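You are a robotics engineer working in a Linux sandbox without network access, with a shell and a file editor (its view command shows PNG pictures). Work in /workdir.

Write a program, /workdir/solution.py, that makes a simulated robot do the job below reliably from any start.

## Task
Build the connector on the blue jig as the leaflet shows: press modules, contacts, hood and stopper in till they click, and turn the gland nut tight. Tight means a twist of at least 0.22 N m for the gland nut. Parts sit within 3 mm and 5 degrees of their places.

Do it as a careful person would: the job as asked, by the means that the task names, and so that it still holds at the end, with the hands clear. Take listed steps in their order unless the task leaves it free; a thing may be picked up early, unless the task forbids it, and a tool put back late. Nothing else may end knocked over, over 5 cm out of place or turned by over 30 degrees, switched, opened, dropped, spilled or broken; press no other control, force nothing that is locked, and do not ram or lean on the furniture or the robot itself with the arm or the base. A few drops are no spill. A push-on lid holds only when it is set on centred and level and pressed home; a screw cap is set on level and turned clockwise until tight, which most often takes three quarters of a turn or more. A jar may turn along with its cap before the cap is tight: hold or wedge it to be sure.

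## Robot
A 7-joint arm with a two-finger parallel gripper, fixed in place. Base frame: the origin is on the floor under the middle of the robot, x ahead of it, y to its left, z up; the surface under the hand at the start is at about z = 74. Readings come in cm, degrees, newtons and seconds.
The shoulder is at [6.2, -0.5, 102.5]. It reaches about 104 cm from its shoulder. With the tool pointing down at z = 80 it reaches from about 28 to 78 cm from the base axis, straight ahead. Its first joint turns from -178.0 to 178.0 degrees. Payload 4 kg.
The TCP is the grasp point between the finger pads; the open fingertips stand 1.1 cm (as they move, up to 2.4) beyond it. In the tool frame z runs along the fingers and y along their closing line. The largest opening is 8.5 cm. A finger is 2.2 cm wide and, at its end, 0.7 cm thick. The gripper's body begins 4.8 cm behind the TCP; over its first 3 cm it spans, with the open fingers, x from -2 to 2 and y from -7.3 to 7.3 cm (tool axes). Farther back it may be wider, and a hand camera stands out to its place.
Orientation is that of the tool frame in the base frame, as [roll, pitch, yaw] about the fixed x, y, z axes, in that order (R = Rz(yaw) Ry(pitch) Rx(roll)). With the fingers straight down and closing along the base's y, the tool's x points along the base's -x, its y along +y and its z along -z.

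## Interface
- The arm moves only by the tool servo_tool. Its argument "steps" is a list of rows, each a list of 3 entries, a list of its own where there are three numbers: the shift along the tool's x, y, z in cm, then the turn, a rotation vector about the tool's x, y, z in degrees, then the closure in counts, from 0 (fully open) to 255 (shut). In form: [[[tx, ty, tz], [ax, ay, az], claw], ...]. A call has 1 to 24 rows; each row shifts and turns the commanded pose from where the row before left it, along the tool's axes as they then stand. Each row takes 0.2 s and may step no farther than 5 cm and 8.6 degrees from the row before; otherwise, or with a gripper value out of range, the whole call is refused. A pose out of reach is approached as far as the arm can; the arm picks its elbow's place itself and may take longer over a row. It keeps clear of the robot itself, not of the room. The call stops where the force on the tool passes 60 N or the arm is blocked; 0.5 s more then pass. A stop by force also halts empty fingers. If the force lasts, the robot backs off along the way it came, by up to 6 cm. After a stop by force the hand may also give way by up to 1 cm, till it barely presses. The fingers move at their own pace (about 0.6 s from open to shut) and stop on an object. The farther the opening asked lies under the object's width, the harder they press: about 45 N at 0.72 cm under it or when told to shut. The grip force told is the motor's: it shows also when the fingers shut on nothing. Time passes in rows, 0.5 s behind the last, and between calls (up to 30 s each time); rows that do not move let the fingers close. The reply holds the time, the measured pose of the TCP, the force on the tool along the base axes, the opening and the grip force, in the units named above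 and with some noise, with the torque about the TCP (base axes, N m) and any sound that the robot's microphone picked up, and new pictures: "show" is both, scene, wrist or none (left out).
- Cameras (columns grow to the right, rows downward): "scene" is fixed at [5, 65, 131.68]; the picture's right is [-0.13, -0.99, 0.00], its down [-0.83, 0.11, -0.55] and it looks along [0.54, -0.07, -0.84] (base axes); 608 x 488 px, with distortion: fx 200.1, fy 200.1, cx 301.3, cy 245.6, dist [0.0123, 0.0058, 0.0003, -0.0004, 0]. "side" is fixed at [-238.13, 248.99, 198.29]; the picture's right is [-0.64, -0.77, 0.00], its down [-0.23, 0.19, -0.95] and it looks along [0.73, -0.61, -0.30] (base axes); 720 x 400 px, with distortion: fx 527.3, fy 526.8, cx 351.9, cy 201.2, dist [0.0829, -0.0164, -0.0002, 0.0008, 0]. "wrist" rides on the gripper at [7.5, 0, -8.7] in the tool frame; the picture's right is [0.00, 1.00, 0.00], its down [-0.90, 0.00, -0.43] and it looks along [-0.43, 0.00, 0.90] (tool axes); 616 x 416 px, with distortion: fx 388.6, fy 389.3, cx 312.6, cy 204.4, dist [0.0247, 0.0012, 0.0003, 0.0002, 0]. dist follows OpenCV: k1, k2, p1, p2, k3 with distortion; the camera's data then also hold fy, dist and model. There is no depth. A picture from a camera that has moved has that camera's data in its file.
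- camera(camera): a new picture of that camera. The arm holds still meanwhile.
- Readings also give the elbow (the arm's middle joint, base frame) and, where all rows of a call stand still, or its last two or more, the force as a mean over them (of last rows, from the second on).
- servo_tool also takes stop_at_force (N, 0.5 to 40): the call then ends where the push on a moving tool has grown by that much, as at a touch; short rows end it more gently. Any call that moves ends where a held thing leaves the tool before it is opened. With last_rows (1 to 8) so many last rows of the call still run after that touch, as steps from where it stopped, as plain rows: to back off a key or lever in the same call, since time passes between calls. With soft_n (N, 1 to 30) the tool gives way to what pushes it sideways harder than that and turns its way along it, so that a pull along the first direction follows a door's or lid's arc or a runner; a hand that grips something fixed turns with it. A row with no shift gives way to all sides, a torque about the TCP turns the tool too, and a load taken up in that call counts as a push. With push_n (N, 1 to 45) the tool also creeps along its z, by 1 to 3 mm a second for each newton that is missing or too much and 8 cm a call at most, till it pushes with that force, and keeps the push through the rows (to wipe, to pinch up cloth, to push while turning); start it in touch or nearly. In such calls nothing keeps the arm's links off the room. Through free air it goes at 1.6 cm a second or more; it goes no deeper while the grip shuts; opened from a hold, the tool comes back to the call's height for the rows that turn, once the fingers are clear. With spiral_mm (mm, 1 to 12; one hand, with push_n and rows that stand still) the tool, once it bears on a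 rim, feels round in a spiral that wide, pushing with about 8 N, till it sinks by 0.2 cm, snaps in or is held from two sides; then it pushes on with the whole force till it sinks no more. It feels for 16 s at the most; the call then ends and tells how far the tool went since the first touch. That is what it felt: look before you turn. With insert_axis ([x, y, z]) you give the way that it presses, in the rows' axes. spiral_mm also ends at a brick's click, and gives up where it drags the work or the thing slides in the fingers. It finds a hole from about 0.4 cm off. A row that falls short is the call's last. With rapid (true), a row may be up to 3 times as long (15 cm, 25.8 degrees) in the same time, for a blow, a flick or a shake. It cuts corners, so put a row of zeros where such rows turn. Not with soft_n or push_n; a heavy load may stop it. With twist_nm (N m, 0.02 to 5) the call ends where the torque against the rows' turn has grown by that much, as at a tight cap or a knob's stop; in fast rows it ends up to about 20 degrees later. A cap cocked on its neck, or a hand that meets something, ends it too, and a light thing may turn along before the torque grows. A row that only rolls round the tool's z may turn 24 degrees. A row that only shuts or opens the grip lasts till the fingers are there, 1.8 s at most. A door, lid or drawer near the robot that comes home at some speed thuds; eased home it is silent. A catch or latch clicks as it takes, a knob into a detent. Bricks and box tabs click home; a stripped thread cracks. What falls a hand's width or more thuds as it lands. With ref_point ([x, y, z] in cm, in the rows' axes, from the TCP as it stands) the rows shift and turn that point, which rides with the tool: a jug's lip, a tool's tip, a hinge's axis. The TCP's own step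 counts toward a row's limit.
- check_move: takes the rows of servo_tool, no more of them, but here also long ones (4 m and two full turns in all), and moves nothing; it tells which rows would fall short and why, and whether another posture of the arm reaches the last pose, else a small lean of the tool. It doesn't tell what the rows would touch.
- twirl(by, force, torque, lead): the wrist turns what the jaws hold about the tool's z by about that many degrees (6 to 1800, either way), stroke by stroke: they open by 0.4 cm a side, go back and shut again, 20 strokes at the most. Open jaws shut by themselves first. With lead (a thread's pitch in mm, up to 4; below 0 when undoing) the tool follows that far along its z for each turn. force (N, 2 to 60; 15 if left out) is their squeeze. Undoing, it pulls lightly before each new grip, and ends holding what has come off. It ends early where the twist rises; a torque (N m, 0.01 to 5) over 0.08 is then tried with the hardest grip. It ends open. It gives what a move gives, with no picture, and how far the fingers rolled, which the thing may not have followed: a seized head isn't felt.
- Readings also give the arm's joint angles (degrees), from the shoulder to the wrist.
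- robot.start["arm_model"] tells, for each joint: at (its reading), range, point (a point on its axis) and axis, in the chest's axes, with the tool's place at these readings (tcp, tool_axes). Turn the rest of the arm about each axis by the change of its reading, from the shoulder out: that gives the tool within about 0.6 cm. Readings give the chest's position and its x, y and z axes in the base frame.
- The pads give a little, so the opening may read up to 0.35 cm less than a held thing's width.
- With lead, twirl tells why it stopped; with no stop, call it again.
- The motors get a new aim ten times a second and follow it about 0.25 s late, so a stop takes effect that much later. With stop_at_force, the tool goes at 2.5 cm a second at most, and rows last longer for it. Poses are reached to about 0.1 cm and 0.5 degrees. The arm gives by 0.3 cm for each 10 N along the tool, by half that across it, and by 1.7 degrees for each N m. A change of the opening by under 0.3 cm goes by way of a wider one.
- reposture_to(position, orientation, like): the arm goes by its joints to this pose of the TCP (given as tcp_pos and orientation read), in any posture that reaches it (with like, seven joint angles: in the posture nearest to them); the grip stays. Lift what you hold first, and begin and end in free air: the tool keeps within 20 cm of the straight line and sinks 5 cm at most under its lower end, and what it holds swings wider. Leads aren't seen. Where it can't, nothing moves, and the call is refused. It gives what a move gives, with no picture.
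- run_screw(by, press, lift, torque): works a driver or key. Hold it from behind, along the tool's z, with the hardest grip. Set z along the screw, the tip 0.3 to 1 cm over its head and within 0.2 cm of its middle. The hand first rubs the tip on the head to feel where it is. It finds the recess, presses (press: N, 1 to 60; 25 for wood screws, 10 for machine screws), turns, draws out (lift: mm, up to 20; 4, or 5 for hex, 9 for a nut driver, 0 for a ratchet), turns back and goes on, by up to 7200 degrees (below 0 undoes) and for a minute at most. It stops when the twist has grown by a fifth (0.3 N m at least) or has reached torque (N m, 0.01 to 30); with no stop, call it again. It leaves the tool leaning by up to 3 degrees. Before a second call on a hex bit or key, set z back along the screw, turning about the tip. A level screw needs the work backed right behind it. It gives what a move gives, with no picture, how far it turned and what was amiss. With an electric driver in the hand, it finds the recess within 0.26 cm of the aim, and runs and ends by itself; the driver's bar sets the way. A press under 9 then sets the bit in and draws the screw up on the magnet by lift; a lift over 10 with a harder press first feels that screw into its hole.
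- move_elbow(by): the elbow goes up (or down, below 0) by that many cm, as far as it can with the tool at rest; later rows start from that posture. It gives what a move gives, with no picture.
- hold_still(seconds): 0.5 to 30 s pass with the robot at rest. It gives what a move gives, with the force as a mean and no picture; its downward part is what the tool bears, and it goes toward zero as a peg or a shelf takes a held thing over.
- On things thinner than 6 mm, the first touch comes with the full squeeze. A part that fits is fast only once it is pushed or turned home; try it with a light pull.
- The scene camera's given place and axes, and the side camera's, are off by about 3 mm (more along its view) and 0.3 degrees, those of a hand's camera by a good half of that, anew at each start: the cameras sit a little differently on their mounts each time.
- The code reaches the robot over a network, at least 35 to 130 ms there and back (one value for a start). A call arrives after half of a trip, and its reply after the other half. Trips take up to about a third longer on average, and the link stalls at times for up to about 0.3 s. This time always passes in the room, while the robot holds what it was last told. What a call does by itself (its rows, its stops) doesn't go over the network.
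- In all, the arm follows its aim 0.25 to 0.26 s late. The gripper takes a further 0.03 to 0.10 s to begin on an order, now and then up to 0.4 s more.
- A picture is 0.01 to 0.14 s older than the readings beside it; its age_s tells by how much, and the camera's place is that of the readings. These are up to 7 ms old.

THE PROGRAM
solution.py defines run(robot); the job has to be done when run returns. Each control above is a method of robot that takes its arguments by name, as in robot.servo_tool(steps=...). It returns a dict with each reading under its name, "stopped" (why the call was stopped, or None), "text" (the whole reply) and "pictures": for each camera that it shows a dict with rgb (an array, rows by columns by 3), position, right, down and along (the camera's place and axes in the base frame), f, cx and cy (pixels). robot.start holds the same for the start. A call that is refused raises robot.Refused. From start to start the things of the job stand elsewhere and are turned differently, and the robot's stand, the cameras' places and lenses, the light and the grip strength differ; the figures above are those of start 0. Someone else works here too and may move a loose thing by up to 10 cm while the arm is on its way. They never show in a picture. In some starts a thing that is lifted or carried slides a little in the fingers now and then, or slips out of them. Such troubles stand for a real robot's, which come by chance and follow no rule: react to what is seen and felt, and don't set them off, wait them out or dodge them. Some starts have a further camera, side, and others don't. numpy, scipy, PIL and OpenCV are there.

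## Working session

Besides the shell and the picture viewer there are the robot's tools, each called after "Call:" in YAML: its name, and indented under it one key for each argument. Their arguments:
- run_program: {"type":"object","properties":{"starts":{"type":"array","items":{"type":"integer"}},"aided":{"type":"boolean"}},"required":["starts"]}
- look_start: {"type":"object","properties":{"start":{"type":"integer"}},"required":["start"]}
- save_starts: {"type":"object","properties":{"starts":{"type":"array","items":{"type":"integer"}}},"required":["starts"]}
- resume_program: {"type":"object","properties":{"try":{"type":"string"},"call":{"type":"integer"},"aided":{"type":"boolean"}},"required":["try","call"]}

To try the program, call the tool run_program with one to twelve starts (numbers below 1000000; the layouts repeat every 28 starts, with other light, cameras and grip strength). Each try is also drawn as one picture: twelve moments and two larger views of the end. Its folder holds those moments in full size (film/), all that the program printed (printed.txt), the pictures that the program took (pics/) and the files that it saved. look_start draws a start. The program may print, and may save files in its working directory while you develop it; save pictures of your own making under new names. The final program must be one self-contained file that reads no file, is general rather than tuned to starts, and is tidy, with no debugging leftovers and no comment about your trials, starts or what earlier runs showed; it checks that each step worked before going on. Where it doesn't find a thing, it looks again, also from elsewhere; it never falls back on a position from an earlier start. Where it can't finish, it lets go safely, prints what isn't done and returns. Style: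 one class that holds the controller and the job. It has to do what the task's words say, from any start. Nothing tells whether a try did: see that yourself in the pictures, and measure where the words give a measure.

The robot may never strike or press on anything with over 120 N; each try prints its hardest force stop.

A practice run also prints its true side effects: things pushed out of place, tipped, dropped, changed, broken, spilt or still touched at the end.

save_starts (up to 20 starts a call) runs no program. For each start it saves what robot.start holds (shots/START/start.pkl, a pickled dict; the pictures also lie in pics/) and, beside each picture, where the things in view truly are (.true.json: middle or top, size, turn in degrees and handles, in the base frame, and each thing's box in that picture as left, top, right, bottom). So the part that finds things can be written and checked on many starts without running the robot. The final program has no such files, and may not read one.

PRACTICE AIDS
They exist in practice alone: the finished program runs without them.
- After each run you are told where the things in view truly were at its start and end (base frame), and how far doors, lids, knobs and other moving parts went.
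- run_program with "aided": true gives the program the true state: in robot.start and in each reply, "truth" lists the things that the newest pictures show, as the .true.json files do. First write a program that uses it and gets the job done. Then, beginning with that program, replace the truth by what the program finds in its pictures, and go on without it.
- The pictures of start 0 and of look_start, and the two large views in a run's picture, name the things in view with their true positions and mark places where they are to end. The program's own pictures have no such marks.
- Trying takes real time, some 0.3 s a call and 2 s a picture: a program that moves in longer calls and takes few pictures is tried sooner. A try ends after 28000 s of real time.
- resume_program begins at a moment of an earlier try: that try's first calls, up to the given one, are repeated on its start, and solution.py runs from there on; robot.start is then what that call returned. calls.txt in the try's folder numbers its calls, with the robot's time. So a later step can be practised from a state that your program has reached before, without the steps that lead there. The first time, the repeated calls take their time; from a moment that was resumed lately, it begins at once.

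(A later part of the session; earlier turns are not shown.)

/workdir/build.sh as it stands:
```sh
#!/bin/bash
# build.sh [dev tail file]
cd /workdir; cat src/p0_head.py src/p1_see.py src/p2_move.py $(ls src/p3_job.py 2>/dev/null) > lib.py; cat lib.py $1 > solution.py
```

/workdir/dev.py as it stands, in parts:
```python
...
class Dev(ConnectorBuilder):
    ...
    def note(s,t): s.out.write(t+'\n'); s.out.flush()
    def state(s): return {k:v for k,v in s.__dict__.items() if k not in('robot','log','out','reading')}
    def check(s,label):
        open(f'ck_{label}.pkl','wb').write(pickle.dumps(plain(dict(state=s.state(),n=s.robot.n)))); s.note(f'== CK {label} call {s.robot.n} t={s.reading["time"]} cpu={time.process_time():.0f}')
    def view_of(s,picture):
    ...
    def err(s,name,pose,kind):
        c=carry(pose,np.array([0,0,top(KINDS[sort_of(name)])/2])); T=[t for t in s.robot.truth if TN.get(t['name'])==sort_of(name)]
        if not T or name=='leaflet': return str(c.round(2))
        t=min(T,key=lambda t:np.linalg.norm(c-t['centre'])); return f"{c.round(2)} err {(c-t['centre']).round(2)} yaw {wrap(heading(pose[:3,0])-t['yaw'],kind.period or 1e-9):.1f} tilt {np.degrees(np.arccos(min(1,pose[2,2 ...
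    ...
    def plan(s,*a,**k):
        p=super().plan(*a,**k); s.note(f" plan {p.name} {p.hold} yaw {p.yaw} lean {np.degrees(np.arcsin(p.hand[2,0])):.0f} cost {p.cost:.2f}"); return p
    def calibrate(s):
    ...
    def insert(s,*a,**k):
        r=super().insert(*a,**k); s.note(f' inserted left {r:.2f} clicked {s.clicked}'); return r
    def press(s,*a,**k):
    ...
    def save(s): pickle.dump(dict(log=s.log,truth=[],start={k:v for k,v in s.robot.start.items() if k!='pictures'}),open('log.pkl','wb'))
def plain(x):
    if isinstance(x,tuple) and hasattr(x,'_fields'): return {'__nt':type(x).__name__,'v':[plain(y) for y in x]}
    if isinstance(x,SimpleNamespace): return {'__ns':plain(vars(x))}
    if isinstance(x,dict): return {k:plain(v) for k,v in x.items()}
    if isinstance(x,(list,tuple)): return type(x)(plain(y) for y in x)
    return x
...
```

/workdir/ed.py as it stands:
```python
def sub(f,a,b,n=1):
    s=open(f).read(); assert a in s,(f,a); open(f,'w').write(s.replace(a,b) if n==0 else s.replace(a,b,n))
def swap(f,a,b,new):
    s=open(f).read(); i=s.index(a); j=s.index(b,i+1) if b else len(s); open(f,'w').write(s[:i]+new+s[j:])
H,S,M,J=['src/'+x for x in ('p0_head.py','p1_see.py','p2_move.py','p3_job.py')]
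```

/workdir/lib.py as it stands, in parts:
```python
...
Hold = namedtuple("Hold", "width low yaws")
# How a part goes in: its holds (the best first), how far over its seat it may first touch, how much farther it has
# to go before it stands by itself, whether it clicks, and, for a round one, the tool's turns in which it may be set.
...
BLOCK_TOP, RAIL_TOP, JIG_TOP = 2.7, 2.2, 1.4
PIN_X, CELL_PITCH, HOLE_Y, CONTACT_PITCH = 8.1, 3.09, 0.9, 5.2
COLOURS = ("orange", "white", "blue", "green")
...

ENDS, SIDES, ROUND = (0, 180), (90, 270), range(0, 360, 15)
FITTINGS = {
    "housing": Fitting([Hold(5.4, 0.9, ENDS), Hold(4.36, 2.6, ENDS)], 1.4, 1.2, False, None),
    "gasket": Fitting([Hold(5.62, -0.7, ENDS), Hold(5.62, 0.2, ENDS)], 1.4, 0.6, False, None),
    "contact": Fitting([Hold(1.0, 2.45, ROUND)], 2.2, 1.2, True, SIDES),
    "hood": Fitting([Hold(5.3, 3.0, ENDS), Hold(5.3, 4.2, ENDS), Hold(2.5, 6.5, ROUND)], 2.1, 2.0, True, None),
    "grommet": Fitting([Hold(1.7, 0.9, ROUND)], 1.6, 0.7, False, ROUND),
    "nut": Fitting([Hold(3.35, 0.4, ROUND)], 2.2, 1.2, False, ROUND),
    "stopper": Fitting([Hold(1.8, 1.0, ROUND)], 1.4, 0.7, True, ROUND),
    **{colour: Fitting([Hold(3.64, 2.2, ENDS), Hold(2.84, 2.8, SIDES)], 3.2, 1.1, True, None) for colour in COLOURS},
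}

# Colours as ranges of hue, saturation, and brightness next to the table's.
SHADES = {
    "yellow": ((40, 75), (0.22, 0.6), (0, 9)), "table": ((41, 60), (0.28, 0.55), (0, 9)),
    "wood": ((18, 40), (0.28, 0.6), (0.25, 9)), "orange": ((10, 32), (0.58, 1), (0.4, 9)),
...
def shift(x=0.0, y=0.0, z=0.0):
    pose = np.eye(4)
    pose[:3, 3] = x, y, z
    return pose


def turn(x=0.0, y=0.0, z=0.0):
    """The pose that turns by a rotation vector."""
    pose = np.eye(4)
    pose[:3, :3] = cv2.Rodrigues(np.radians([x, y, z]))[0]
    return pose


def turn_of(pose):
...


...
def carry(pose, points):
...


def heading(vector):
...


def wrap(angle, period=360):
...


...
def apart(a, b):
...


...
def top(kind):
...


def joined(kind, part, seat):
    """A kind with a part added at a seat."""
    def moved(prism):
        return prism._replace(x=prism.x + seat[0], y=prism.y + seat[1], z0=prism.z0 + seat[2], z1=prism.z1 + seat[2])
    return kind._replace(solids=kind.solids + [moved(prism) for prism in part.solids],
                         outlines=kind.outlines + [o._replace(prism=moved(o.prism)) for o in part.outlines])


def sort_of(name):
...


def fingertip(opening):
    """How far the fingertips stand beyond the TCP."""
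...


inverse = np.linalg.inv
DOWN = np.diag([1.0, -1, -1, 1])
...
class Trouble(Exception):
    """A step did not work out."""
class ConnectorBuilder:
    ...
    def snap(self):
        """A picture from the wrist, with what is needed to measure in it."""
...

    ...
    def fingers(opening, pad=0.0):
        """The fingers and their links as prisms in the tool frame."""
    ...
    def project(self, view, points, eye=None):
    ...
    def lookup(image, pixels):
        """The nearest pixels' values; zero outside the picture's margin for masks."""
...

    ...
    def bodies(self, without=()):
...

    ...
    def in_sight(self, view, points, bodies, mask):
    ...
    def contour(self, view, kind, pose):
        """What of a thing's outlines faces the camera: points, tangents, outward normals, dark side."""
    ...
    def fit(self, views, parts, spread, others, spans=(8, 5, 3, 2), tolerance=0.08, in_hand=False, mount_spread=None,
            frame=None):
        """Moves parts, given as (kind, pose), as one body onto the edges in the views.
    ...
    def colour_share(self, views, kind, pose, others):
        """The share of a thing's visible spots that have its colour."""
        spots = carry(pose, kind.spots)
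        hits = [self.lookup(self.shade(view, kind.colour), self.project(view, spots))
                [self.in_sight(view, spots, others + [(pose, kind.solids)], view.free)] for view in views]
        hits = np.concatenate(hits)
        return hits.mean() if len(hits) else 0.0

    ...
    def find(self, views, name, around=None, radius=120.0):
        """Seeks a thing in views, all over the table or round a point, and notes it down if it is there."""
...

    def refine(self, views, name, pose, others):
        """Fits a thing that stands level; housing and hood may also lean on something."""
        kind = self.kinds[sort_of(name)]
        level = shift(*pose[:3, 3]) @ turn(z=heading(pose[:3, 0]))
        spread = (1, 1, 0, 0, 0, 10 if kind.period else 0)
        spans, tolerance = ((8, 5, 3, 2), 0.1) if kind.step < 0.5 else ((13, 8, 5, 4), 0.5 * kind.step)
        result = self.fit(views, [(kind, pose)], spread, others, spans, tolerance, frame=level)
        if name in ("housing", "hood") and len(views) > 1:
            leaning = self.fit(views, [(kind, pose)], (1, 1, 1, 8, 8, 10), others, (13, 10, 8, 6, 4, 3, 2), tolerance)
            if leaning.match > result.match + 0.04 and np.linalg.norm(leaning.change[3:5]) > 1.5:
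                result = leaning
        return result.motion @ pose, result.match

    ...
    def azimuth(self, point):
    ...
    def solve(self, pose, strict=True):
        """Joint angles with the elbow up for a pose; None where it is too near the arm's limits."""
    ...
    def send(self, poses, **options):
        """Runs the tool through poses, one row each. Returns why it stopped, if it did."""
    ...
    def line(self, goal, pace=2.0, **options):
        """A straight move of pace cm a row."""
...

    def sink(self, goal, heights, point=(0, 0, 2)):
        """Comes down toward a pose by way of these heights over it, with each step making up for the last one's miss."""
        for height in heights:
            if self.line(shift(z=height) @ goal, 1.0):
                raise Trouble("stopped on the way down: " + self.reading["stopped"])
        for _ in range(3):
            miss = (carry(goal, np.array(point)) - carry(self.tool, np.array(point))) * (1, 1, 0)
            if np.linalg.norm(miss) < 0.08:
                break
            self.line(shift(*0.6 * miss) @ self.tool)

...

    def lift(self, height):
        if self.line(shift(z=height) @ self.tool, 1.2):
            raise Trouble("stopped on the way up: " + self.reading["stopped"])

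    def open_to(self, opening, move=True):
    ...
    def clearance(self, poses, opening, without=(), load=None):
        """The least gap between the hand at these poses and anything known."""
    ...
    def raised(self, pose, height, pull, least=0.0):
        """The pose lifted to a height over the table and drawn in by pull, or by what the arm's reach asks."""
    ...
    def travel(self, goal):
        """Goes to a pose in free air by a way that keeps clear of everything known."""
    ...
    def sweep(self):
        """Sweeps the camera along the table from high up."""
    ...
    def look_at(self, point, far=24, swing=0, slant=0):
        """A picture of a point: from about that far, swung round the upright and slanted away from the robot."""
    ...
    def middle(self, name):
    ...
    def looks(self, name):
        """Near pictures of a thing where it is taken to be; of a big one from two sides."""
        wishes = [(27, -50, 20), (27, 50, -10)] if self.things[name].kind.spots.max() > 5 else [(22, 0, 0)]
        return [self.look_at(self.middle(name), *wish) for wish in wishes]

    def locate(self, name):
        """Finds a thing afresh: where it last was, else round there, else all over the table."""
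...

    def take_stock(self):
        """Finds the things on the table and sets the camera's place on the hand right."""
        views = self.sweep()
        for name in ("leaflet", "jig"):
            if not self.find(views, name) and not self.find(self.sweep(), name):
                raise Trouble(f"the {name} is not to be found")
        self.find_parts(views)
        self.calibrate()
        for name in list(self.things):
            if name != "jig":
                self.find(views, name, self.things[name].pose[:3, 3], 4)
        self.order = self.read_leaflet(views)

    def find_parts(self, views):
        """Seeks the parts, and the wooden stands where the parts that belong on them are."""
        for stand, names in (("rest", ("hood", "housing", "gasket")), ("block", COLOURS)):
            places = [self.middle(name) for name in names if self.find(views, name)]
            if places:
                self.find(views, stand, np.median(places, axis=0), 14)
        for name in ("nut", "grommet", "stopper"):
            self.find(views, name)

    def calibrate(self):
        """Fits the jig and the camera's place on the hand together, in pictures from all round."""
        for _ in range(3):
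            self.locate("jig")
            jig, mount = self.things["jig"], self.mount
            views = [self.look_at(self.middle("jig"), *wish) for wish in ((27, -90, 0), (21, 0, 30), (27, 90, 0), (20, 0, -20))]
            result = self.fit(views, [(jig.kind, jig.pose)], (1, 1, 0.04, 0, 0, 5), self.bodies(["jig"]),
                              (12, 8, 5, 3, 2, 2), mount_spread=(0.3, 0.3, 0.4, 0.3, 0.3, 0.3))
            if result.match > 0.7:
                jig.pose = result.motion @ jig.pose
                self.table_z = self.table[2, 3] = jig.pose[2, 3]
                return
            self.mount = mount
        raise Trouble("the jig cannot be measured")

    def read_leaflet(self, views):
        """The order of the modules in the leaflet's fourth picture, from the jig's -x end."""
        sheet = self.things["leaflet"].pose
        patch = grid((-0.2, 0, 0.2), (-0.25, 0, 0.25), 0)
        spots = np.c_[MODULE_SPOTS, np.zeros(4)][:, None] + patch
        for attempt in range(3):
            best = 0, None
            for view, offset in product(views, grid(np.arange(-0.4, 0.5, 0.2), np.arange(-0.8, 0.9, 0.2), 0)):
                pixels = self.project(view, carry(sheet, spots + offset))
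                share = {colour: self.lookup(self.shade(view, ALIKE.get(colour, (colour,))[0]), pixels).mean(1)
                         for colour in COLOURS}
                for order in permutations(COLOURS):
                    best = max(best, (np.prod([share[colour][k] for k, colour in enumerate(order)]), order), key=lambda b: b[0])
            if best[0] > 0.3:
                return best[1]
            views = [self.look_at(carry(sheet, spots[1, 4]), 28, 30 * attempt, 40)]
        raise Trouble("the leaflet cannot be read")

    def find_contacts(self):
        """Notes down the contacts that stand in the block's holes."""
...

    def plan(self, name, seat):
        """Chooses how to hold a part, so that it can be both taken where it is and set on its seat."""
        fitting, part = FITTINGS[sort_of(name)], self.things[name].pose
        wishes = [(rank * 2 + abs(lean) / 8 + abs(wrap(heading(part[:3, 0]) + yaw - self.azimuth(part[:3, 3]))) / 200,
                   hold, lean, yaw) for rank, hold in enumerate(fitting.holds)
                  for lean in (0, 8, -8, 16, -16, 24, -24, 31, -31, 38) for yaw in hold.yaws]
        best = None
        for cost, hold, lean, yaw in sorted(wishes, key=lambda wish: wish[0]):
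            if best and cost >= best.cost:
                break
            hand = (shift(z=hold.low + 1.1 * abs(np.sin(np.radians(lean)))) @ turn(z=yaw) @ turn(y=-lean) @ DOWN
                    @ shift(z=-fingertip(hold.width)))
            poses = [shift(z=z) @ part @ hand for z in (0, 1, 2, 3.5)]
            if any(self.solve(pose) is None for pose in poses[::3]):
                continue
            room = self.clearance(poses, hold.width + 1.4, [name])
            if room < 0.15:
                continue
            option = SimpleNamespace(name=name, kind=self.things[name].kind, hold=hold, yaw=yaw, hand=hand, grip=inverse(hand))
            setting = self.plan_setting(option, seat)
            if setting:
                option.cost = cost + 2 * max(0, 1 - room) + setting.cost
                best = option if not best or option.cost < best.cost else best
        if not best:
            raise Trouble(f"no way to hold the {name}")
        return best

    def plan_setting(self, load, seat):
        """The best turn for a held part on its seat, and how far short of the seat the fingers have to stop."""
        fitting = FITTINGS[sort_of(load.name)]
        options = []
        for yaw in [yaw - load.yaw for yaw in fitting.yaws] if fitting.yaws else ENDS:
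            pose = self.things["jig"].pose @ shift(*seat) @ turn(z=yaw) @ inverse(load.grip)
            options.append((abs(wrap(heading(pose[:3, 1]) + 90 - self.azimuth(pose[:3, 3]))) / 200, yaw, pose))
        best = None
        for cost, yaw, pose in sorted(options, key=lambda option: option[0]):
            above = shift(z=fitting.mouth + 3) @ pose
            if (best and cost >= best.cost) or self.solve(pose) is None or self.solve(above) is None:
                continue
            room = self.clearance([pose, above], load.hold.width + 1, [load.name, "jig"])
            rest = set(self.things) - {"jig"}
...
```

View /workdir/tmp/a.png

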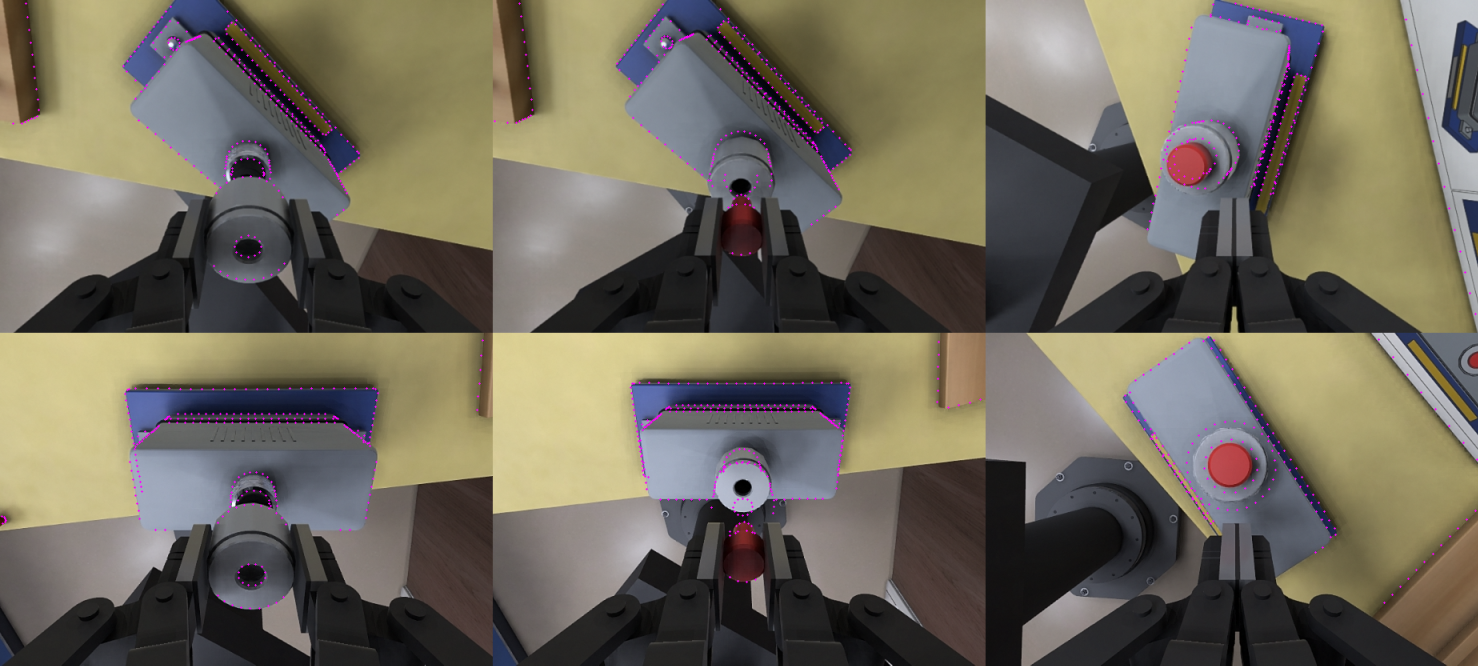

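```bash
cd /workdir && grep -v ' pic ' runs/025_start9/trace.txt | sed -n '/plan grommet/,/twirl/p' | tail -42 | cut -c1-190; grep 'push_n.: 6' -B3 runs/025_start0/trace.txt | cut -c1-150 | awk 'NR%4==0' | head -12; grep -n '153\|152' runs/025_start9/calls.txt | cut -c1-300
```

```text
  #118 servo 1  p[16.71, 70.56, 80.24] f[-0.2, 0.1, 0.7] tq-0.01 w3.08 j3 -21.4 j7 -15.9   
  #119 servo 1  p[16.7, 70.5, 80.19] f[0.2, 0.4, 0.2] tq0.0 w1.71 j3 -21.2 j7 -16.3   
  #120 servo 3  p[16.7, 70.44, 83.36] f[-0.1, -1.2, -0.5] tq-0.05 w1.71 j3 -21.5 j7 -15.6   
  #121 servo 24  p[38.46, 22.72, 92.79] f[-0.4, -0.3, -0.6] tq-0.02 w1.71 j3 -19.3 j7 -4.5   
  #122 servo 1  p[38.34, 22.74, 92.0] f[-0.2, 0.1, 0.1] tq0.01 w1.71 j3 -19.1 j7 -5.0   
 hold 0.69 (2.0, array([-0.13, -0.02,  1.7 ])) [38.77 22.99 88.26] err [ 0.07  0.09 -1.74] yaw -0.0 tilt 7.7/0
 track jig True m0.80 s0.35 [ 0.01  0.01  0.    0.    0.   -0.08] [38.81 22.85 75.39] err [ 0.01  0.05 -0.01] yaw 0.2 tilt 0.0/0
  #124 servo 2  p[38.88, 22.85, 92.66] f[-0.3, 0.7, 0.0] tq-0.02 w1.71 j3 -18.9 j7 -4.4   
  #125 servo 1  p[38.8, 22.85, 92.02] f[0.1, 0.2, -0.1] tq-0.03 w1.71 j3 -18.5 j7 -5.4   
  #126 servo 7 {'stop_at_force': 8} p[38.84, 22.88, 90.67] f[-0.5, 0.4, -0.3] tq0.0 w1.71 j3 -18.2 j7 -5.9   
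  #127 servo 1  p[38.83, 22.88, 90.67] f[0.1, 0.2, -0.2] tq-0.01 w2.38 j3 -18.2 j7 -5.9   
  #128 servo 3  p[38.78, 22.91, 93.54] f[1.0, -0.2, 0.4] tq-0.01 w2.38 j3 -18.8 j7 -4.8   
 inserted left 0.60 clicked False
  #129 servo 1  p[38.75, 22.87, 94.24] f[0.2, 0.3, -0.2] tq0.0 w0.03 j3 -18.9 j7 -4.5   
  #130 servo 3  p[38.85, 22.84, 92.02] f[-0.2, 0.0, 0.1] tq-0.02 w0.03 j3 -18.6 j7 -4.6   
  #131 servo 1  p[38.83, 22.84, 91.46] f[-2.0, -1.3, 2.1] tq0.01 w0.03 j3 -18.3 j7 -5.5   
  #132 servo 15 {'stop_at_force': 10} p[38.85, 22.79, 91.44] f[-0.3, -0.5, 1.4] tq0.02 w0.03 j3 -18.3 j7 -5.4 stopped in row 5: TOUCH  
  #133 servo 3  p[38.85, 22.85, 93.91] f[1.1, 0.1, 0.3] tq0.05 w0.03 j3 -18.7 j7 -4.5   
 pressed left 1.44 clicked False
  #134 servo 14  p[21.07, 60.97, 90.36] f[-0.2, -0.4, 0.1] tq-0.01 w0.03 j3 -23.1 j7 -17.4   
 find nut True 0.97 [21.89 65.03 77.99] err [-0.11  0.03 -0.01] yaw -0.0 tilt 0.0/0
 plan nut Hold(width=3.35, low=0.4, yaws=range(0, 360, 15)) yaw 15 lean 0 cost 0.94
  #136 servo 6  p[21.85, 65.04, 84.1] f[0.4, -0.3, 0.3] tq0.0 w4.76 j3 -18.5 j7 -23.5   
 track nut True m0.82 s1.00 [ 0.04 -0.03  0.    0.    0.    0.  ] [21.95 65.04 77.99] err [-0.05  0.04 -0.01] yaw -0.0 tilt 0.0/0
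  #138 servo 2  p[21.94, 65.01, 82.66] f[-0.5, -0.2, -0.6] tq0.01 w4.76 j3 -18.6 j7 -23.3   
  #139 servo 1  p[22.06, 65.08, 82.03] f[-0.2, -0.2, -1.5] tq-0.01 w4.76 j3 -18.4 j7 -23.9   
  #140 servo 1  p[21.92, 65.03, 82.03] f[0.2, -0.1, -0.3] tq-0.01 w4.76 j3 -18.4 j7 -24.0   
  #141 servo 8 {'stop_at_force': 6} p[21.97, 65.02, 79.36] f[0.3, -0.2, 0.2] tq-0.02 w4.76 j3 -18.0 j7 -24.3   
  #142 servo 1  p[21.85, 65.01, 79.43] f[0.7, -0.7, 0.8] tq0.04 w4.76 j3 -18.1 j7 -23.9   
  #143 servo 1  p[21.97, 65.02, 79.43] f[0.1, 0.5, -0.9] tq0.0 w4.76 j3 -18.1 j7 -23.8   
  #144 servo 1  p[21.96, 65.01, 79.42] f[-0.3, -0.2, -0.2] tq-0.04 w3.41 j3 -18.1 j7 -23.8   
  #145 servo 3  p[21.95, 64.96, 82.64] f[-0.2, 0.4, -0.2] tq-0.04 w3.41 j3 -18.3 j7 -23.3   
  #146 servo 23  p[38.73, 22.98, 92.3] f[0.7, -0.5, 0.2] tq0.02 w3.41 j3 -18.2 j7 -5.2   
 hold 0.94 (0, array([-0.18, -0.08, -0.16])) [38.85 23.1  91.07] err [0.15 0.1  0.17] yaw -0.0 tilt 1.3/0
 track jig True m0.76 s0.33 [ 0.02 -0.    0.    0.    0.    0.03] [38.82 22.84 75.39] err [ 0.02  0.04 -0.01] yaw 0.2 tilt 0.0/0
  #148 servo 2  p[38.77, 22.79, 91.4] f[-0.3, 0.8, 4.6] tq0.04 w3.41 j3 -18.1 j7 -4.8   
  #149 servo 1  p[38.86, 22.83, 91.24] f[0.3, 0.6, 17.4] tq0.01 w3.41 j3 -18.0 j7 -5.1   
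  #150 servo 1  p[38.93, 22.87, 91.13] f[2.2, 3.7, 14.3] tq0.0 w3.41 j3 -18.0 j7 -5.0   
  #151 servo 1  p[38.89, 22.85, 91.12] f[4.8, 3.8, 13.7] tq-0.01 w3.41 j3 -18.0 j7 -5.1   
  #152 servo 1  p[38.74, 22.74, 91.18] f[4.3, 4.7, 13.7] tq-0.02 w3.41 j3 -18.0 j7 -5.0   
  #153 servo 21 {'stop_at_force': 5} p[38.87, 22.85, 91.02] f[-0.2, 0.5, 0.9] tq0.01 w3.41 j3 -18.0 j7 -5.2 stopped in row 5: TOUCH  
  #154 twirl 0 {'by': 720, 'force': 30, 'torque': 0.3, 'lead': 1.5} p[38.93, 22.86, 91.04] f[-0.7, -0.6, 0.4] tq0.01 w0.0 j3 34.4 j7 -29.7 the grip shut on nothing  
  #154 servo 8 {'push_n': 6, 'twist_nm': 0.25} p[26.9, 32.9, 88.75] f[3.0, 2.0, 4.0] tq0.06 w3.5 j3 8.8 j7 -33.9   
  #158 servo 1  p[26.88, 32.93, 88.7] f[1.4, -0.6, -0.4] tq0.0 w4.94 j3 38.7 j7 -138.6   
  #162 servo 8 {'push_n': 6, 'twist_nm': 0.25} p[27.14, 32.87, 88.42] f[0.8, -3.2, 4.9] tq0.01 w3.44 j3 15.8 j7 -69.6   
  #166 servo 20  p[27.2, 33.35, 88.05] f[0.4, -0.7, 0.6] tq-0.01 w5.0 j3 -7.0 j7 -3.4   
  #170 servo 8 {'push_n': 6, 'twist_nm': 0.25} p[27.11, 32.53, 88.02] f[0.8, -2.7, 4.8] tq0.01 w3.45 j3 23.2 j7 -106.1   
  #174 servo 1  p[27.26, 33.51, 87.74] f[2.7, -1.2, 0.2] tq-0.03 w3.47 j3 -9.5 j7 -5.7   
  #178 servo 8 {'push_n': 6, 'twist_nm': 0.25} p[26.75, 32.28, 87.68] f[2.5, -6.3, 5.2] tq0.01 w3.47 j3 31.7 j7 -141.5   
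  #182 servo 8 {'push_n': 6, 'twist_nm': 0.25} p[27.75, 33.21, 87.38] f[1.7, -3.9, 7.6] tq0.07 w3.4 j3 -1.8 j7 -38.3   
  #186 servo 1  p[26.7, 32.11, 87.35] f[1.1, 0.5, -0.7] tq-0.01 w4.94 j3 30.5 j7 -142.4   
152:152 301.6 s servo_tool
153:153 303.1 s servo_tool
```

```bash
cd /workdir
python - <<'E'
exec(open('ed.py').read())
swap(H,'# How a part goes in','\n\ndef box','''# How a part goes in: its holds (the best first), how far over its seat it may first touch, and from how far over it
# it stands by itself; whether it clicks; and, for a round one, the tool's turns in which it may be set.
Fitting = namedtuple("Fitting", "holds mouth stands clicks yaws")
''')
swap(H,'FITTINGS = {','# Colours as','''FITTINGS = {
    "housing": Fitting([Hold(4.36, 2.55, ENDS), Hold(5.4, 0.9, ENDS)], 1.4, 0.3, False, None),
    "gasket": Fitting([Hold(5.62, -0.7, ENDS), Hold(5.62, 0.2, ENDS)], 1.4, 0.8, False, None),
    "contact": Fitting([Hold(1.0, 2.45, ROUND), Hold(1.0, 3.2, ROUND)], 2.2, 1.0, True, SIDES),
    "hood": Fitting([Hold(5.3, 3.0, ENDS), Hold(5.3, 4.2, ENDS), Hold(2.5, 6.5, ROUND)], 2.1, 0.3, True, None),
    "grommet": Fitting([Hold(1.7, 0.9, ROUND), Hold(1.7, 1.8, ROUND)], 1.6, 0.95, False, ROUND),
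    "nut": Fitting([Hold(3.45, 0.4, ROUND)], 1.6, 0.25, False, ROUND),
    "stopper": Fitting([Hold(1.8, 1.1, ROUND), Hold(1.8, 1.7, ROUND)], 1.55, 0.8, True, ROUND),
    **{colour: Fitting([Hold(3.64, 2.2, ENDS), Hold(2.84, 2.8, SIDES), Hold(3.64, 3.4, ENDS)], 3.2, 2.1, True, None)
       for colour in COLOURS},
}
NUT_TRAVEL, NUT_TWIST = 0.3, 0.3  # down its thread, and in N m

''')
swap(M,'    def sink(self','    def lift','''    def sink(self, goal, heights, point=(0, 0, 2), slack=0.08):
        """Comes down by way of these heights over a pose, and makes up for the sideways miss of a point on the tool."""
        for height in heights:
            if self.line(shift(z=height) @ goal, 1.0):
                raise Trouble("stopped on the way down: " + self.reading["stopped"])
        for _ in range(2):
            miss = (carry(goal, np.array(point)) - carry(self.tool, np.array(point))) * (1, 1, 0)
            if np.linalg.norm(miss) < slack:
                break
            self.line(shift(*0.6 * miss) @ self.tool)

    def lower(self, level, force, pace):
        """Straight down till the TCP is at a level, or the push has grown to a force. Returns whether it has."""
        return bool(self.line(shift(z=level - self.tool[2, 3]) @ self.tool, pace, stop_at_force=force))

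''')
swap(J,'    def take_stock','    def find_parts','''    def take_stock(self):
        """Finds the things on the table and sets the camera's place on the hand right."""
        views = self.sweep()
        for name in ("leaflet", "jig"):
            if not self.find(views, name) and not self.find(self.sweep(), name):
                raise Trouble(f"the {name} is not to be found")
        self.find_parts(views)
        self.calibrate()
        for name in set(self.things) - {"jig"}:
            thing = self.things[name]
            thing.pose = self.refine(self.showing(views, thing.kind, thing.pose), name, thing.pose, self.bodies([name]))[0]
        return self.read_leaflet(views)

''')
sub(S,'''            spots = carry(pose, kind.spots)
            near = [view for view in views if self.lookup(view.free, self.project(view, spots)).mean() > 0.3]
''','''            near = self.showing(views, kind, pose)
''')
sub(S,'''    def refine(self''','''    def showing(self, views, kind, pose):
        """The views that take in a good part of a thing."""
        return [view for view in views if self.lookup(view.free, self.project(view, carry(pose, kind.spots))).mean() > 0.3]

    def refine(self''')
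swap(J,'    def calibrate','    def read_leaflet','''    def calibrate(self):
        """Fits the jig and the camera's place on the hand together, in pictures from all round."""
        for _ in range(3):
            wishes = (27, -90, 0), (21, 0, 30), (20, 0, -20), (27, 90, 0)
            views = [self.look_at(self.middle("jig"), *wish) for wish in wishes]
            jig, mount = self.things["jig"], self.mount
            result = self.fit(views, [(jig.kind, jig.pose)], (1, 1, 0.04, 0, 0, 5), self.bodies(["jig"]),
                              (18, 12, 8, 5, 3, 2, 2), mount_spread=(0.3, 0.3, 0.4, 0.3, 0.3, 0.3))
            if result.match > 0.7:
                jig.pose = result.motion @ jig.pose
                self.table_z = self.table[2, 3] = jig.pose[2, 3]
                return
            self.mount = mount
            self.locate("jig")
        raise Trouble("the jig cannot be measured")

''')
swap(J,'    def plan(self',None,'''    def plan(self, name, seat):
        """Chooses how to hold a part, so that it can be both taken where it is and set on its seat."""
        fitting, part = FITTINGS[sort_of(name)], self.things[name].pose
        away = self.azimuth(part[:3, 3]) - heading(part[:3, 0])
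        wishes = [(rank * 2 + abs(lean) / 8 + abs(wrap(yaw - away)) / 200, hold, lean, yaw)
                  for rank, hold in enumerate(fitting.holds) for lean in LEANS for yaw in hold.yaws]
        best = None
        for cost, hold, lean, yaw in sorted(wishes, key=lambda wish: wish[0]):
            if best and cost >= best.cost - 0.3:
                break
            hand = (shift(z=hold.low + 1.1 * abs(np.sin(np.radians(lean)))) @ turn(z=yaw) @ turn(y=-lean) @ DOWN
                    @ shift(z=-fingertip(hold.width)))
            poses = [shift(z=z) @ part @ hand for z in (0, 1, 2, 3.5)]
            if any(self.solve(pose) is None for pose in poses[::3]):
                continue
            room = self.clearance(poses, hold.width + 1.4, [name])
            if room < 0.15:
                continue
            option = SimpleNamespace(name=name, kind=self.things[name].kind, hold=hold, yaw=yaw, hand=hand,
                                     grip=inverse(hand))
            setting = self.plan_setting(option, seat)
            if setting:
                beside = self.clearance(poses, hold.width + 1.4, [name, "block", "rest"])
                option.cost = cost + 2 * max(0, 1 - beside) + setting.cost
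                best = option if not best or option.cost < best.cost else best
        if not best:
            raise Trouble(f"no way to hold the {name}")
        return best

    def plan_setting(self, load, seat):
        """The best turn for a held part on its seat, and how far short of the seat the fingers have to stop."""
        fitting = FITTINGS[sort_of(load.name)]
        options = []
        for yaw in [yaw - load.yaw for yaw in fitting.yaws] if fitting.yaws else ENDS:
            pose = self.things["jig"].pose @ shift(*seat) @ turn(z=yaw) @ load.hand
            roll = wrap(heading(pose[:3, 1]) + 90 - self.azimuth(pose[:3, 3]))
            backdrop = carry(inverse(self.table), pose[:3, 3] - 1.1 * (seat[2] + 7) * pose[:3, 0])
            dark = load.kind.colour == "black" and np.any(np.abs(backdrop[:2]) > self.table_size / 2)
            options.append((abs(roll) / 200 + 0.5 * dark, yaw, pose))
        best, others = None, set(self.things) - {"jig"}
        for cost, yaw, pose in sorted(options, key=lambda option: option[0]):
            above = shift(z=fitting.mouth + 3) @ pose
            if (best and cost >= best.cost) or self.solve(pose) is None or self.solve(above) is None:
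                continue
            room = self.clearance([pose, above], load.hold.width + 1, [load.name, "jig"])
            short = next((z for z in np.arange(-0.7, fitting.stands + 0.01, 0.1)
                          if self.clearance([shift(z=z) @ pose], load.hold.width + 0.7, others) > 0.04), None)
            if room > 0.5 and short is not None:
                cost += max(0, short - 1.2) + max(0, 2.5 - room)
                if not best or cost < best.cost:
                    best = SimpleNamespace(cost=cost, yaw=yaw, short=short)
        return best

    def track(self, name, views, spread=0.4):
        """Fits a thing to new pictures where it is taken to be. Returns whether it is there."""
        thing, others = self.things[name], self.bodies([name])
        leans = 1.5 * (thing.pose[2, 2] < 0.9995)
        result = self.fit(views, [(thing.kind, thing.pose)],
                          (spread, spread, 0.1 * leans, leans, leans, 3 if thing.kind.period else 0), others,
                          (14, 9, 5, 3, 2))
        pose = result.motion @ thing.pose
        if result.match < 0.5 or self.colour_share(views, thing.kind, pose, others) < 0.5:
            return False
        thing.pose = pose
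        return True

    def pick(self, name, seat):
        """Takes a part up."""
        if name not in self.things or name in ("housing", "hood"):
            self.locate(name)
        for _ in range(3):
            load = self.plan(name, seat)
            depth = top(load.kind) - load.hold.low
            self.open_to(min(load.hold.width + 1.4, 8.5), move=False)
            self.travel(self.raised(self.things[name].pose @ load.hand, 0, 0, depth + 2.5 + 2 * is_big(load.kind)))
            if self.track(name, [self.snap()]):
                break
            self.locate(name)
        else:
            raise Trouble(f"the {name} cannot be measured")
        goal = self.things[name].pose @ load.hand
        self.sink(goal, (depth + 0.6,), slack=0.2)
        if self.lower(goal[2, 3] + 0.1, 6, 0.35):
            raise Trouble(f"the fingers touched something beside the {name}")
        self.sink(goal, (), slack=0.12)
        miss = inverse(self.tool) @ goal
        self.open_to(0)
        if abs(self.reading["grip_width"] - load.hold.width) > 0.4:
            raise Trouble(f"the fingers did not shut on the {name}")
        load.grip = load.taken = shift(miss[0, 3], 0, miss[2, 3]) @ turn(y=turn_of(miss)[1]) @ inverse(load.hand)
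        load.origin = self.things.pop(name).pose
        self.held = load
        self.lift(3.2)

    def holds(self):
        return self.reading["grip_width"] > 0.7 * self.held.hold.width - 0.2

    def check_hold(self):
        """Takes a picture and measures how the part lies in the fingers, where it may have slid down and swung."""
        load = self.held
        if not self.holds():
            raise Trouble(f"the {load.name} has left the fingers")
        view = self.snap()
        frame, best = self.tool @ shift(z=1), (0.5, self.tool @ load.taken)
        for drop, swing in [(0, 0), *product((0.4, 0.8, 1.2, 1.6), (0, -6, 6))]:
            pose = shift(z=-drop) @ frame @ turn(y=swing) @ inverse(frame) @ self.tool @ load.taken
            result = self.fit([view], [(load.kind, pose)], (0.05, 0.05, 0.3, 0, 3 if drop else 1, 0), [],
                              in_hand=True, frame=frame)
            best = max(best, (result.match - 0.1 * bool(drop), result.motion @ pose), key=lambda pair: pair[0])
            if best[0] > 0.8:
                break
        load.grip = inverse(self.tool) @ best[1]
        self.last = best[0], drop, (inverse(load.grip) @ load.taken)[:3, 3].round(2)
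        return view

    def measure_assembly(self, view, hover):
        """Measures the assembly past the part in the hand, from where that hides it least."""
        jig = self.things["jig"]

        def shown(pose):
            trial = SimpleNamespace(**{**vars(view), "tool": pose})
            points, _, outward, _ = self.contour(trial, jig.kind, jig.pose)
            return self.in_sight(trial, points + 0.06 * outward, self.bodies(), view.free).sum()

        if not is_big(self.held.kind) and self.track("jig", [view], 0.3):
            return True
        poses = [shift(*hover[:3, 1] * side + (0, 0, up)) @ hover
                 for side, up in ((8, 1), (-8, 1), (11, 6), (-11, 6), (7, 12), (-7, 12))]
        poses = [pose for pose in poses if self.solve(pose) is not None
                 and self.clearance([pose], self.reading["grip_width"], load=self.held) > 1.5]
        for pose in sorted(poses, key=lambda pose: apart(pose, hover) - shown(pose) / 3)[:2]:
            self.travel(pose)
            if self.track("jig", [self.snap()], 0.3):
                return True
        return False

    def bring(self, seat):
        """Carries the held part over its seat and measures both. Returns the plan for setting it."""
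        load, fitting = self.held, FITTINGS[sort_of(self.held.name)]
        for _ in range(3):
            setting = self.plan_setting(load, seat)
            if not setting:
                raise Trouble(f"no way to set the {load.name}")
            height = max(fitting.mouth, top(self.kinds["jig"]) - seat[2]) + 2.5
            hover = shift(z=height) @ self.seated(seat, setting.yaw)
            self.travel(hover)
            if self.measure_assembly(self.check_hold(), hover):
                if apart(self.tool, hover) > 2:
                    self.travel(hover)
                    self.check_hold()
                return setting
            self.locate("jig")
        raise Trouble("the assembly cannot be measured")

    def seated(self, seat, yaw):
        """The tool's pose when the held part is on its seat."""
        return self.things["jig"].pose @ shift(*seat) @ turn(z=yaw) @ inverse(self.held.grip)

    def let_go(self):
        load = self.held
        self.open_to(load.hold.width + 0.7)
        self.things[load.name] = SimpleNamespace(kind=load.kind, pose=self.tool @ load.grip)
        self.held = None

    def insert(self, seat):
        """Sets the held part in, as far as the fingers can follow it, and lets go of it."""
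        load, fitting = self.held, FITTINGS[sort_of(self.held.name)]
        setting = self.bring(seat)
        goal = self.seated(seat, setting.yaw)
        unslid = (self.things["jig"].pose @ shift(*seat) @ load.hand)[2, 3]
        force = 16 if fitting.clicks else 8
        self.sink(goal, (fitting.mouth + 1.1, fitting.mouth + 0.45), load.grip[:3, 3])
        self.clicked = False
        touched = self.lower(unslid + setting.short + 0.15, force, 0.22)
        if touched and not self.clicked and self.tool[2, 3] - goal[2, 3] > fitting.stands + 0.15:
            self.send([self.tool] * 8, push_n=force, insert_axis=(-self.tool[2, :3]).tolist(), spiral_mm=4)
            if not self.clicked and self.tool[2, 3] - goal[2, 3] > fitting.stands + 0.5:
                raise Trouble(f"the {load.name} does not go in")
        self.let_go()

    def hand_over(self, point, opening, roll=0):
        """The upright tool's pose with its fingertips at a point; roll is counted from the arm's own direction."""
        return shift(*point) @ turn(z=self.azimuth(point) + roll) @ DOWN @ shift(z=-fingertip(opening))

    def press(self, name, seat, force):
        """Presses a part down with the shut fingers. Returns how far it is still over its seat."""
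        part = self.things[name]
        crown = carry(self.things["jig"].pose, np.add(seat, (0, 0, top(part.kind))))
        goal = self.hand_over(crown, 0, heading(self.tool[:3, 1]) + 90 - self.azimuth(crown))
        start = max(part.pose[2, 3] + top(part.kind) - crown[2], 0) + 0.9
        self.lift(goal[2, 3] + start + 0.3 - self.tool[2, 3])
        self.open_to(0)
        self.sink(goal, (start,), slack=0.15)
        self.lower(goal[2, 3] - 1.2, force, 0.2)
        left = self.tool[2, 3] - goal[2, 3]
        part.pose = self.things["jig"].pose @ shift(*seat) @ shift(z=left)
        self.lift(2)
        return left

    def lies_on(self, name, seat):
        """Looks from above whether a big part lies on its seat."""
        part = self.things[name]
        self.lift(4)
        self.open_to(8.5, move=False)
        self.lift(3)
        views = [self.snap()]
        part.pose = self.things["jig"].pose @ shift(*seat)
        self.track("jig", views, 0.3)
        pose = self.things["jig"].pose @ shift(*seat)
        result = self.fit(views, [(part.kind, pose)], (0.1, 0.1, 0.5, 4, 4, 1), self.bodies([name]), (16, 10, 6, 3, 2))
        part.pose = result.motion @ pose
        return result.match > 0.5 and np.linalg.norm(result.change[:3]) < 0.28 and np.linalg.norm(result.change[3:]) < 3

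    def tighten(self, seat):
        """Turns the nut clockwise, stroke by stroke, till it has twice stood up to the twist asked for."""
        hold = FITTINGS["nut"].holds[0]
        point = carry(self.things["jig"].pose, np.add(seat, (0, 0, hold.low)))
        for first, count in ((96, 24), (130, 12), (-34, 12)):
            stroke = [self.hand_over(point, hold.width, first - 8 * k) for k in range(count + 1)]
            if self.clearance(stroke, hold.width + 1.2, ["jig", "nut"]) > 1:
                break
        else:
            raise Trouble("no room to turn the nut")
        if self.tool[2, 2] > -0.995:
            self.lift(3.5)
            self.travel(shift(z=3.5) @ stroke[0])
        turned = 0
        for _ in range(60 // (count // 4)):
            self.open_to(hold.width + 1.2, move=False)
            self.roll_to(stroke[0])
            self.open_to(0)
            if abs(self.reading["grip_width"] - hold.width) > 0.4:
                raise Trouble("the fingers did not shut on the nut")
            resists = self.send(stroke[1:], push_n=8, twist_nm=0.4 * NUT_TWIST)
            turned += (heading(stroke[0][:3, 1]) - heading(self.tool[:3, 1]) + 20) % 360 - 20
            self.open_to(hold.width + 1.2)
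            if resists and self.twist(stroke[0], hold) and self.twist(stroke[0], hold):
                self.lift(3.5)
                return turned
        raise Trouble("the nut does not get tight")

    def roll_to(self, pose):
        """Rolls the open hand about its own axis, the way that keeps the wrist in its range, and comes to a pose."""
        rolls = [wrap(heading(tool[:3, 1]) + 90 - self.azimuth(pose[:3, 3])) for tool in (self.tool, pose)]
        turns = np.linspace(rolls[0] - rolls[1], 0, int(abs(rolls[0] - rolls[1]) / 22) + 2)
        self.line(pose @ turn(z=-turns[0]))
        if self.send([self.tool @ turn(z=turns[0] - angle) for angle in turns[1:]]):
            raise Trouble("stopped while turning back: " + self.reading["stopped"])
        self.sink(pose, (), slack=0.1)

    def twist(self, pose, hold):
        """Takes a fresh grip on the nut and turns it slowly. Returns whether the twist rose to what is asked."""
        self.roll_to(pose)
        self.open_to(0)
        stopped = self.send([self.tool @ turn(z=2 * k) for k in range(1, 25)], push_n=8, twist_nm=NUT_TWIST)
        self.open_to(hold.width + 1.2)
        return bool(stopped) and "torque" in stopped

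    def make_fast(self, name, seat):
        """Brings a part that stands in its place home, and checks that it is."""
        if name == "nut":
            self.tighten(seat)
            seat = np.subtract(seat, (0, 0, NUT_TRAVEL))
            home = abs(self.press(name, seat, 6)) < 0.25
        elif name == "grommet":
            home = abs(self.press(name, seat, 10)) < 0.25
        elif not FITTINGS[sort_of(name)].clicks:
            home = self.lies_on(name, seat)
        elif self.clicked:
            self.lift(top(self.things[name].kind) + 0.5)
            home = True
        else:
            home = any(abs(self.press(name, seat, force)) < 0.4 and self.clicked for force in (22, 35))
        if not home:
            raise Trouble(f"the {name} is not home")
        self.kinds["jig"] = self.things["jig"].kind = joined(self.kinds["jig"], self.things.pop(name).kind, seat)

    # ---------------------------------------------------------------- the job

    def steps(self, order):
        """The leaflet's steps as parts and their seats in the jig's frame."""
        cells = [(k - 1.5) * CELL_PITCH for k in range(4)]
        return [("housing", (0, 0, JIG_TOP)), ("gasket", (0, 0, 3.8)),
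                *((colour, (x, 0, 2.0)) for colour, x in zip(order, cells)),
                *(("contact", (x, y, 4.4)) for x in cells for y in (-HOLE_Y, HOLE_Y)),
                ("hood", (0, 0, 4.5)), ("grommet", (0, 0, 10.95)), ("nut", (0, 0, 12.1)), ("stopper", (0, 0, 12.85))]

    def next_contact(self):
        if not any(sort_of(name) == "contact" for name in self.things):
            self.find_contacts()
        names = [name for name in self.things if sort_of(name) == "contact"]
        if not names:
            raise Trouble("no contact is to be found")
        return min(names, key=lambda name: apart(self.things[name].pose, self.things["jig"].pose))

    def do_step(self, sort, seat):
        """Takes a part, sets it on its seat and makes it fast; tries anew where that goes wrong."""
        for _ in range(4):
            try:
                name = self.held.name if self.held else self.next_contact() if sort == "contact" else sort
                if not self.held:
                    self.pick(name, seat)
                self.insert(seat)
                self.make_fast(name, seat)
                return
            except Trouble as trouble:
                print(f"Trying again: {trouble}")
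                self.back_off()
        raise Trouble(f"the {sort} could not be fitted")

    def back_off(self):
        """Draws the hand up after a mishap, with the part if it still has it."""
        if self.held and not self.holds():
            self.let_go()
        elif not self.held and self.claw == 255 and self.reading["grip_width"] > 0.3:
            self.open_to(min(self.reading["grip_width"] + 1, 8.5))
        self.line(shift(z=np.clip(14 - self.height(self.tool), 0, 5)) @ self.tool, 1.0)
''')
sub(H,'def joined(','''def is_big(kind):
    return kind.spots.max() > 5


def joined(''')
sub(H,'''ENDS, SIDES, ROUND = (0, 180), (90, 270), range(0, 360, 15)
''','''ENDS, SIDES, ROUND = (0, 180), (90, 270), range(0, 360, 15)
LEANS = (0, 8, -8, 16, -16, 24, -24, 31, -31, 38)
''')
sub(J,'self.things[name].kind.spots.max() > 5 else [(22','is_big(self.things[name].kind) else [(22')
sub('dev.py',"""r=super().insert(*a,**k); s.note(f' inserted left {r:.2f} clicked {s.clicked}'); return r""","""n=s.held.name; super().insert(*a,**k); s.note(f" inserted left {s.things[n].pose[2,3]-s.table_z-a[0][2]:.2f} clicked {s.clicked}")
    def lies_on(s,name,seat):
        r=super().lies_on(name,seat); t=s.things[name]; s.note(f" lies_on {r} {s.last} {s.err(name,t.pose,t.kind)}"); return r
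    def tighten(s,seat):
        r=super().tighten(seat); s.note(f" tightened {r:.0f}"); return r
    def back_off(s):
        import sys; s.note(f" TROUBLE {sys.exc_info()[1]}"); super().back_off()""")
sub('dev.py',"""        open(f'ck_{label}.pkl','wb').write(pickle.dumps(plain(dict(state=s.state(),n=s.robot.n)))); s.note""","        s.note")
sub('dev.py',"{p.hold} yaw","{p.hold[:2]} yaw")
E
cat > dev_a.py <<'E'
def run(robot):
    d=Dev(robot)
    try:
        d.to_do=d.steps(d.take_stock())
        while d.to_do:
            d.check(len(d.to_do)); d.tag=d.to_do[0][0]
            d.do_step(*d.to_do[0]); d.to_do.pop(0)
        d.check(0); d.looks('jig'); print('done')
    except Exception: traceback.print_exc(limit=-2)
    finally: d.save()
E
./build.sh "dev.py dev_a.py"; python -m pyflakes lib.py 2>/dev/null; python -c "import solution"
```

```text
(no output)
```

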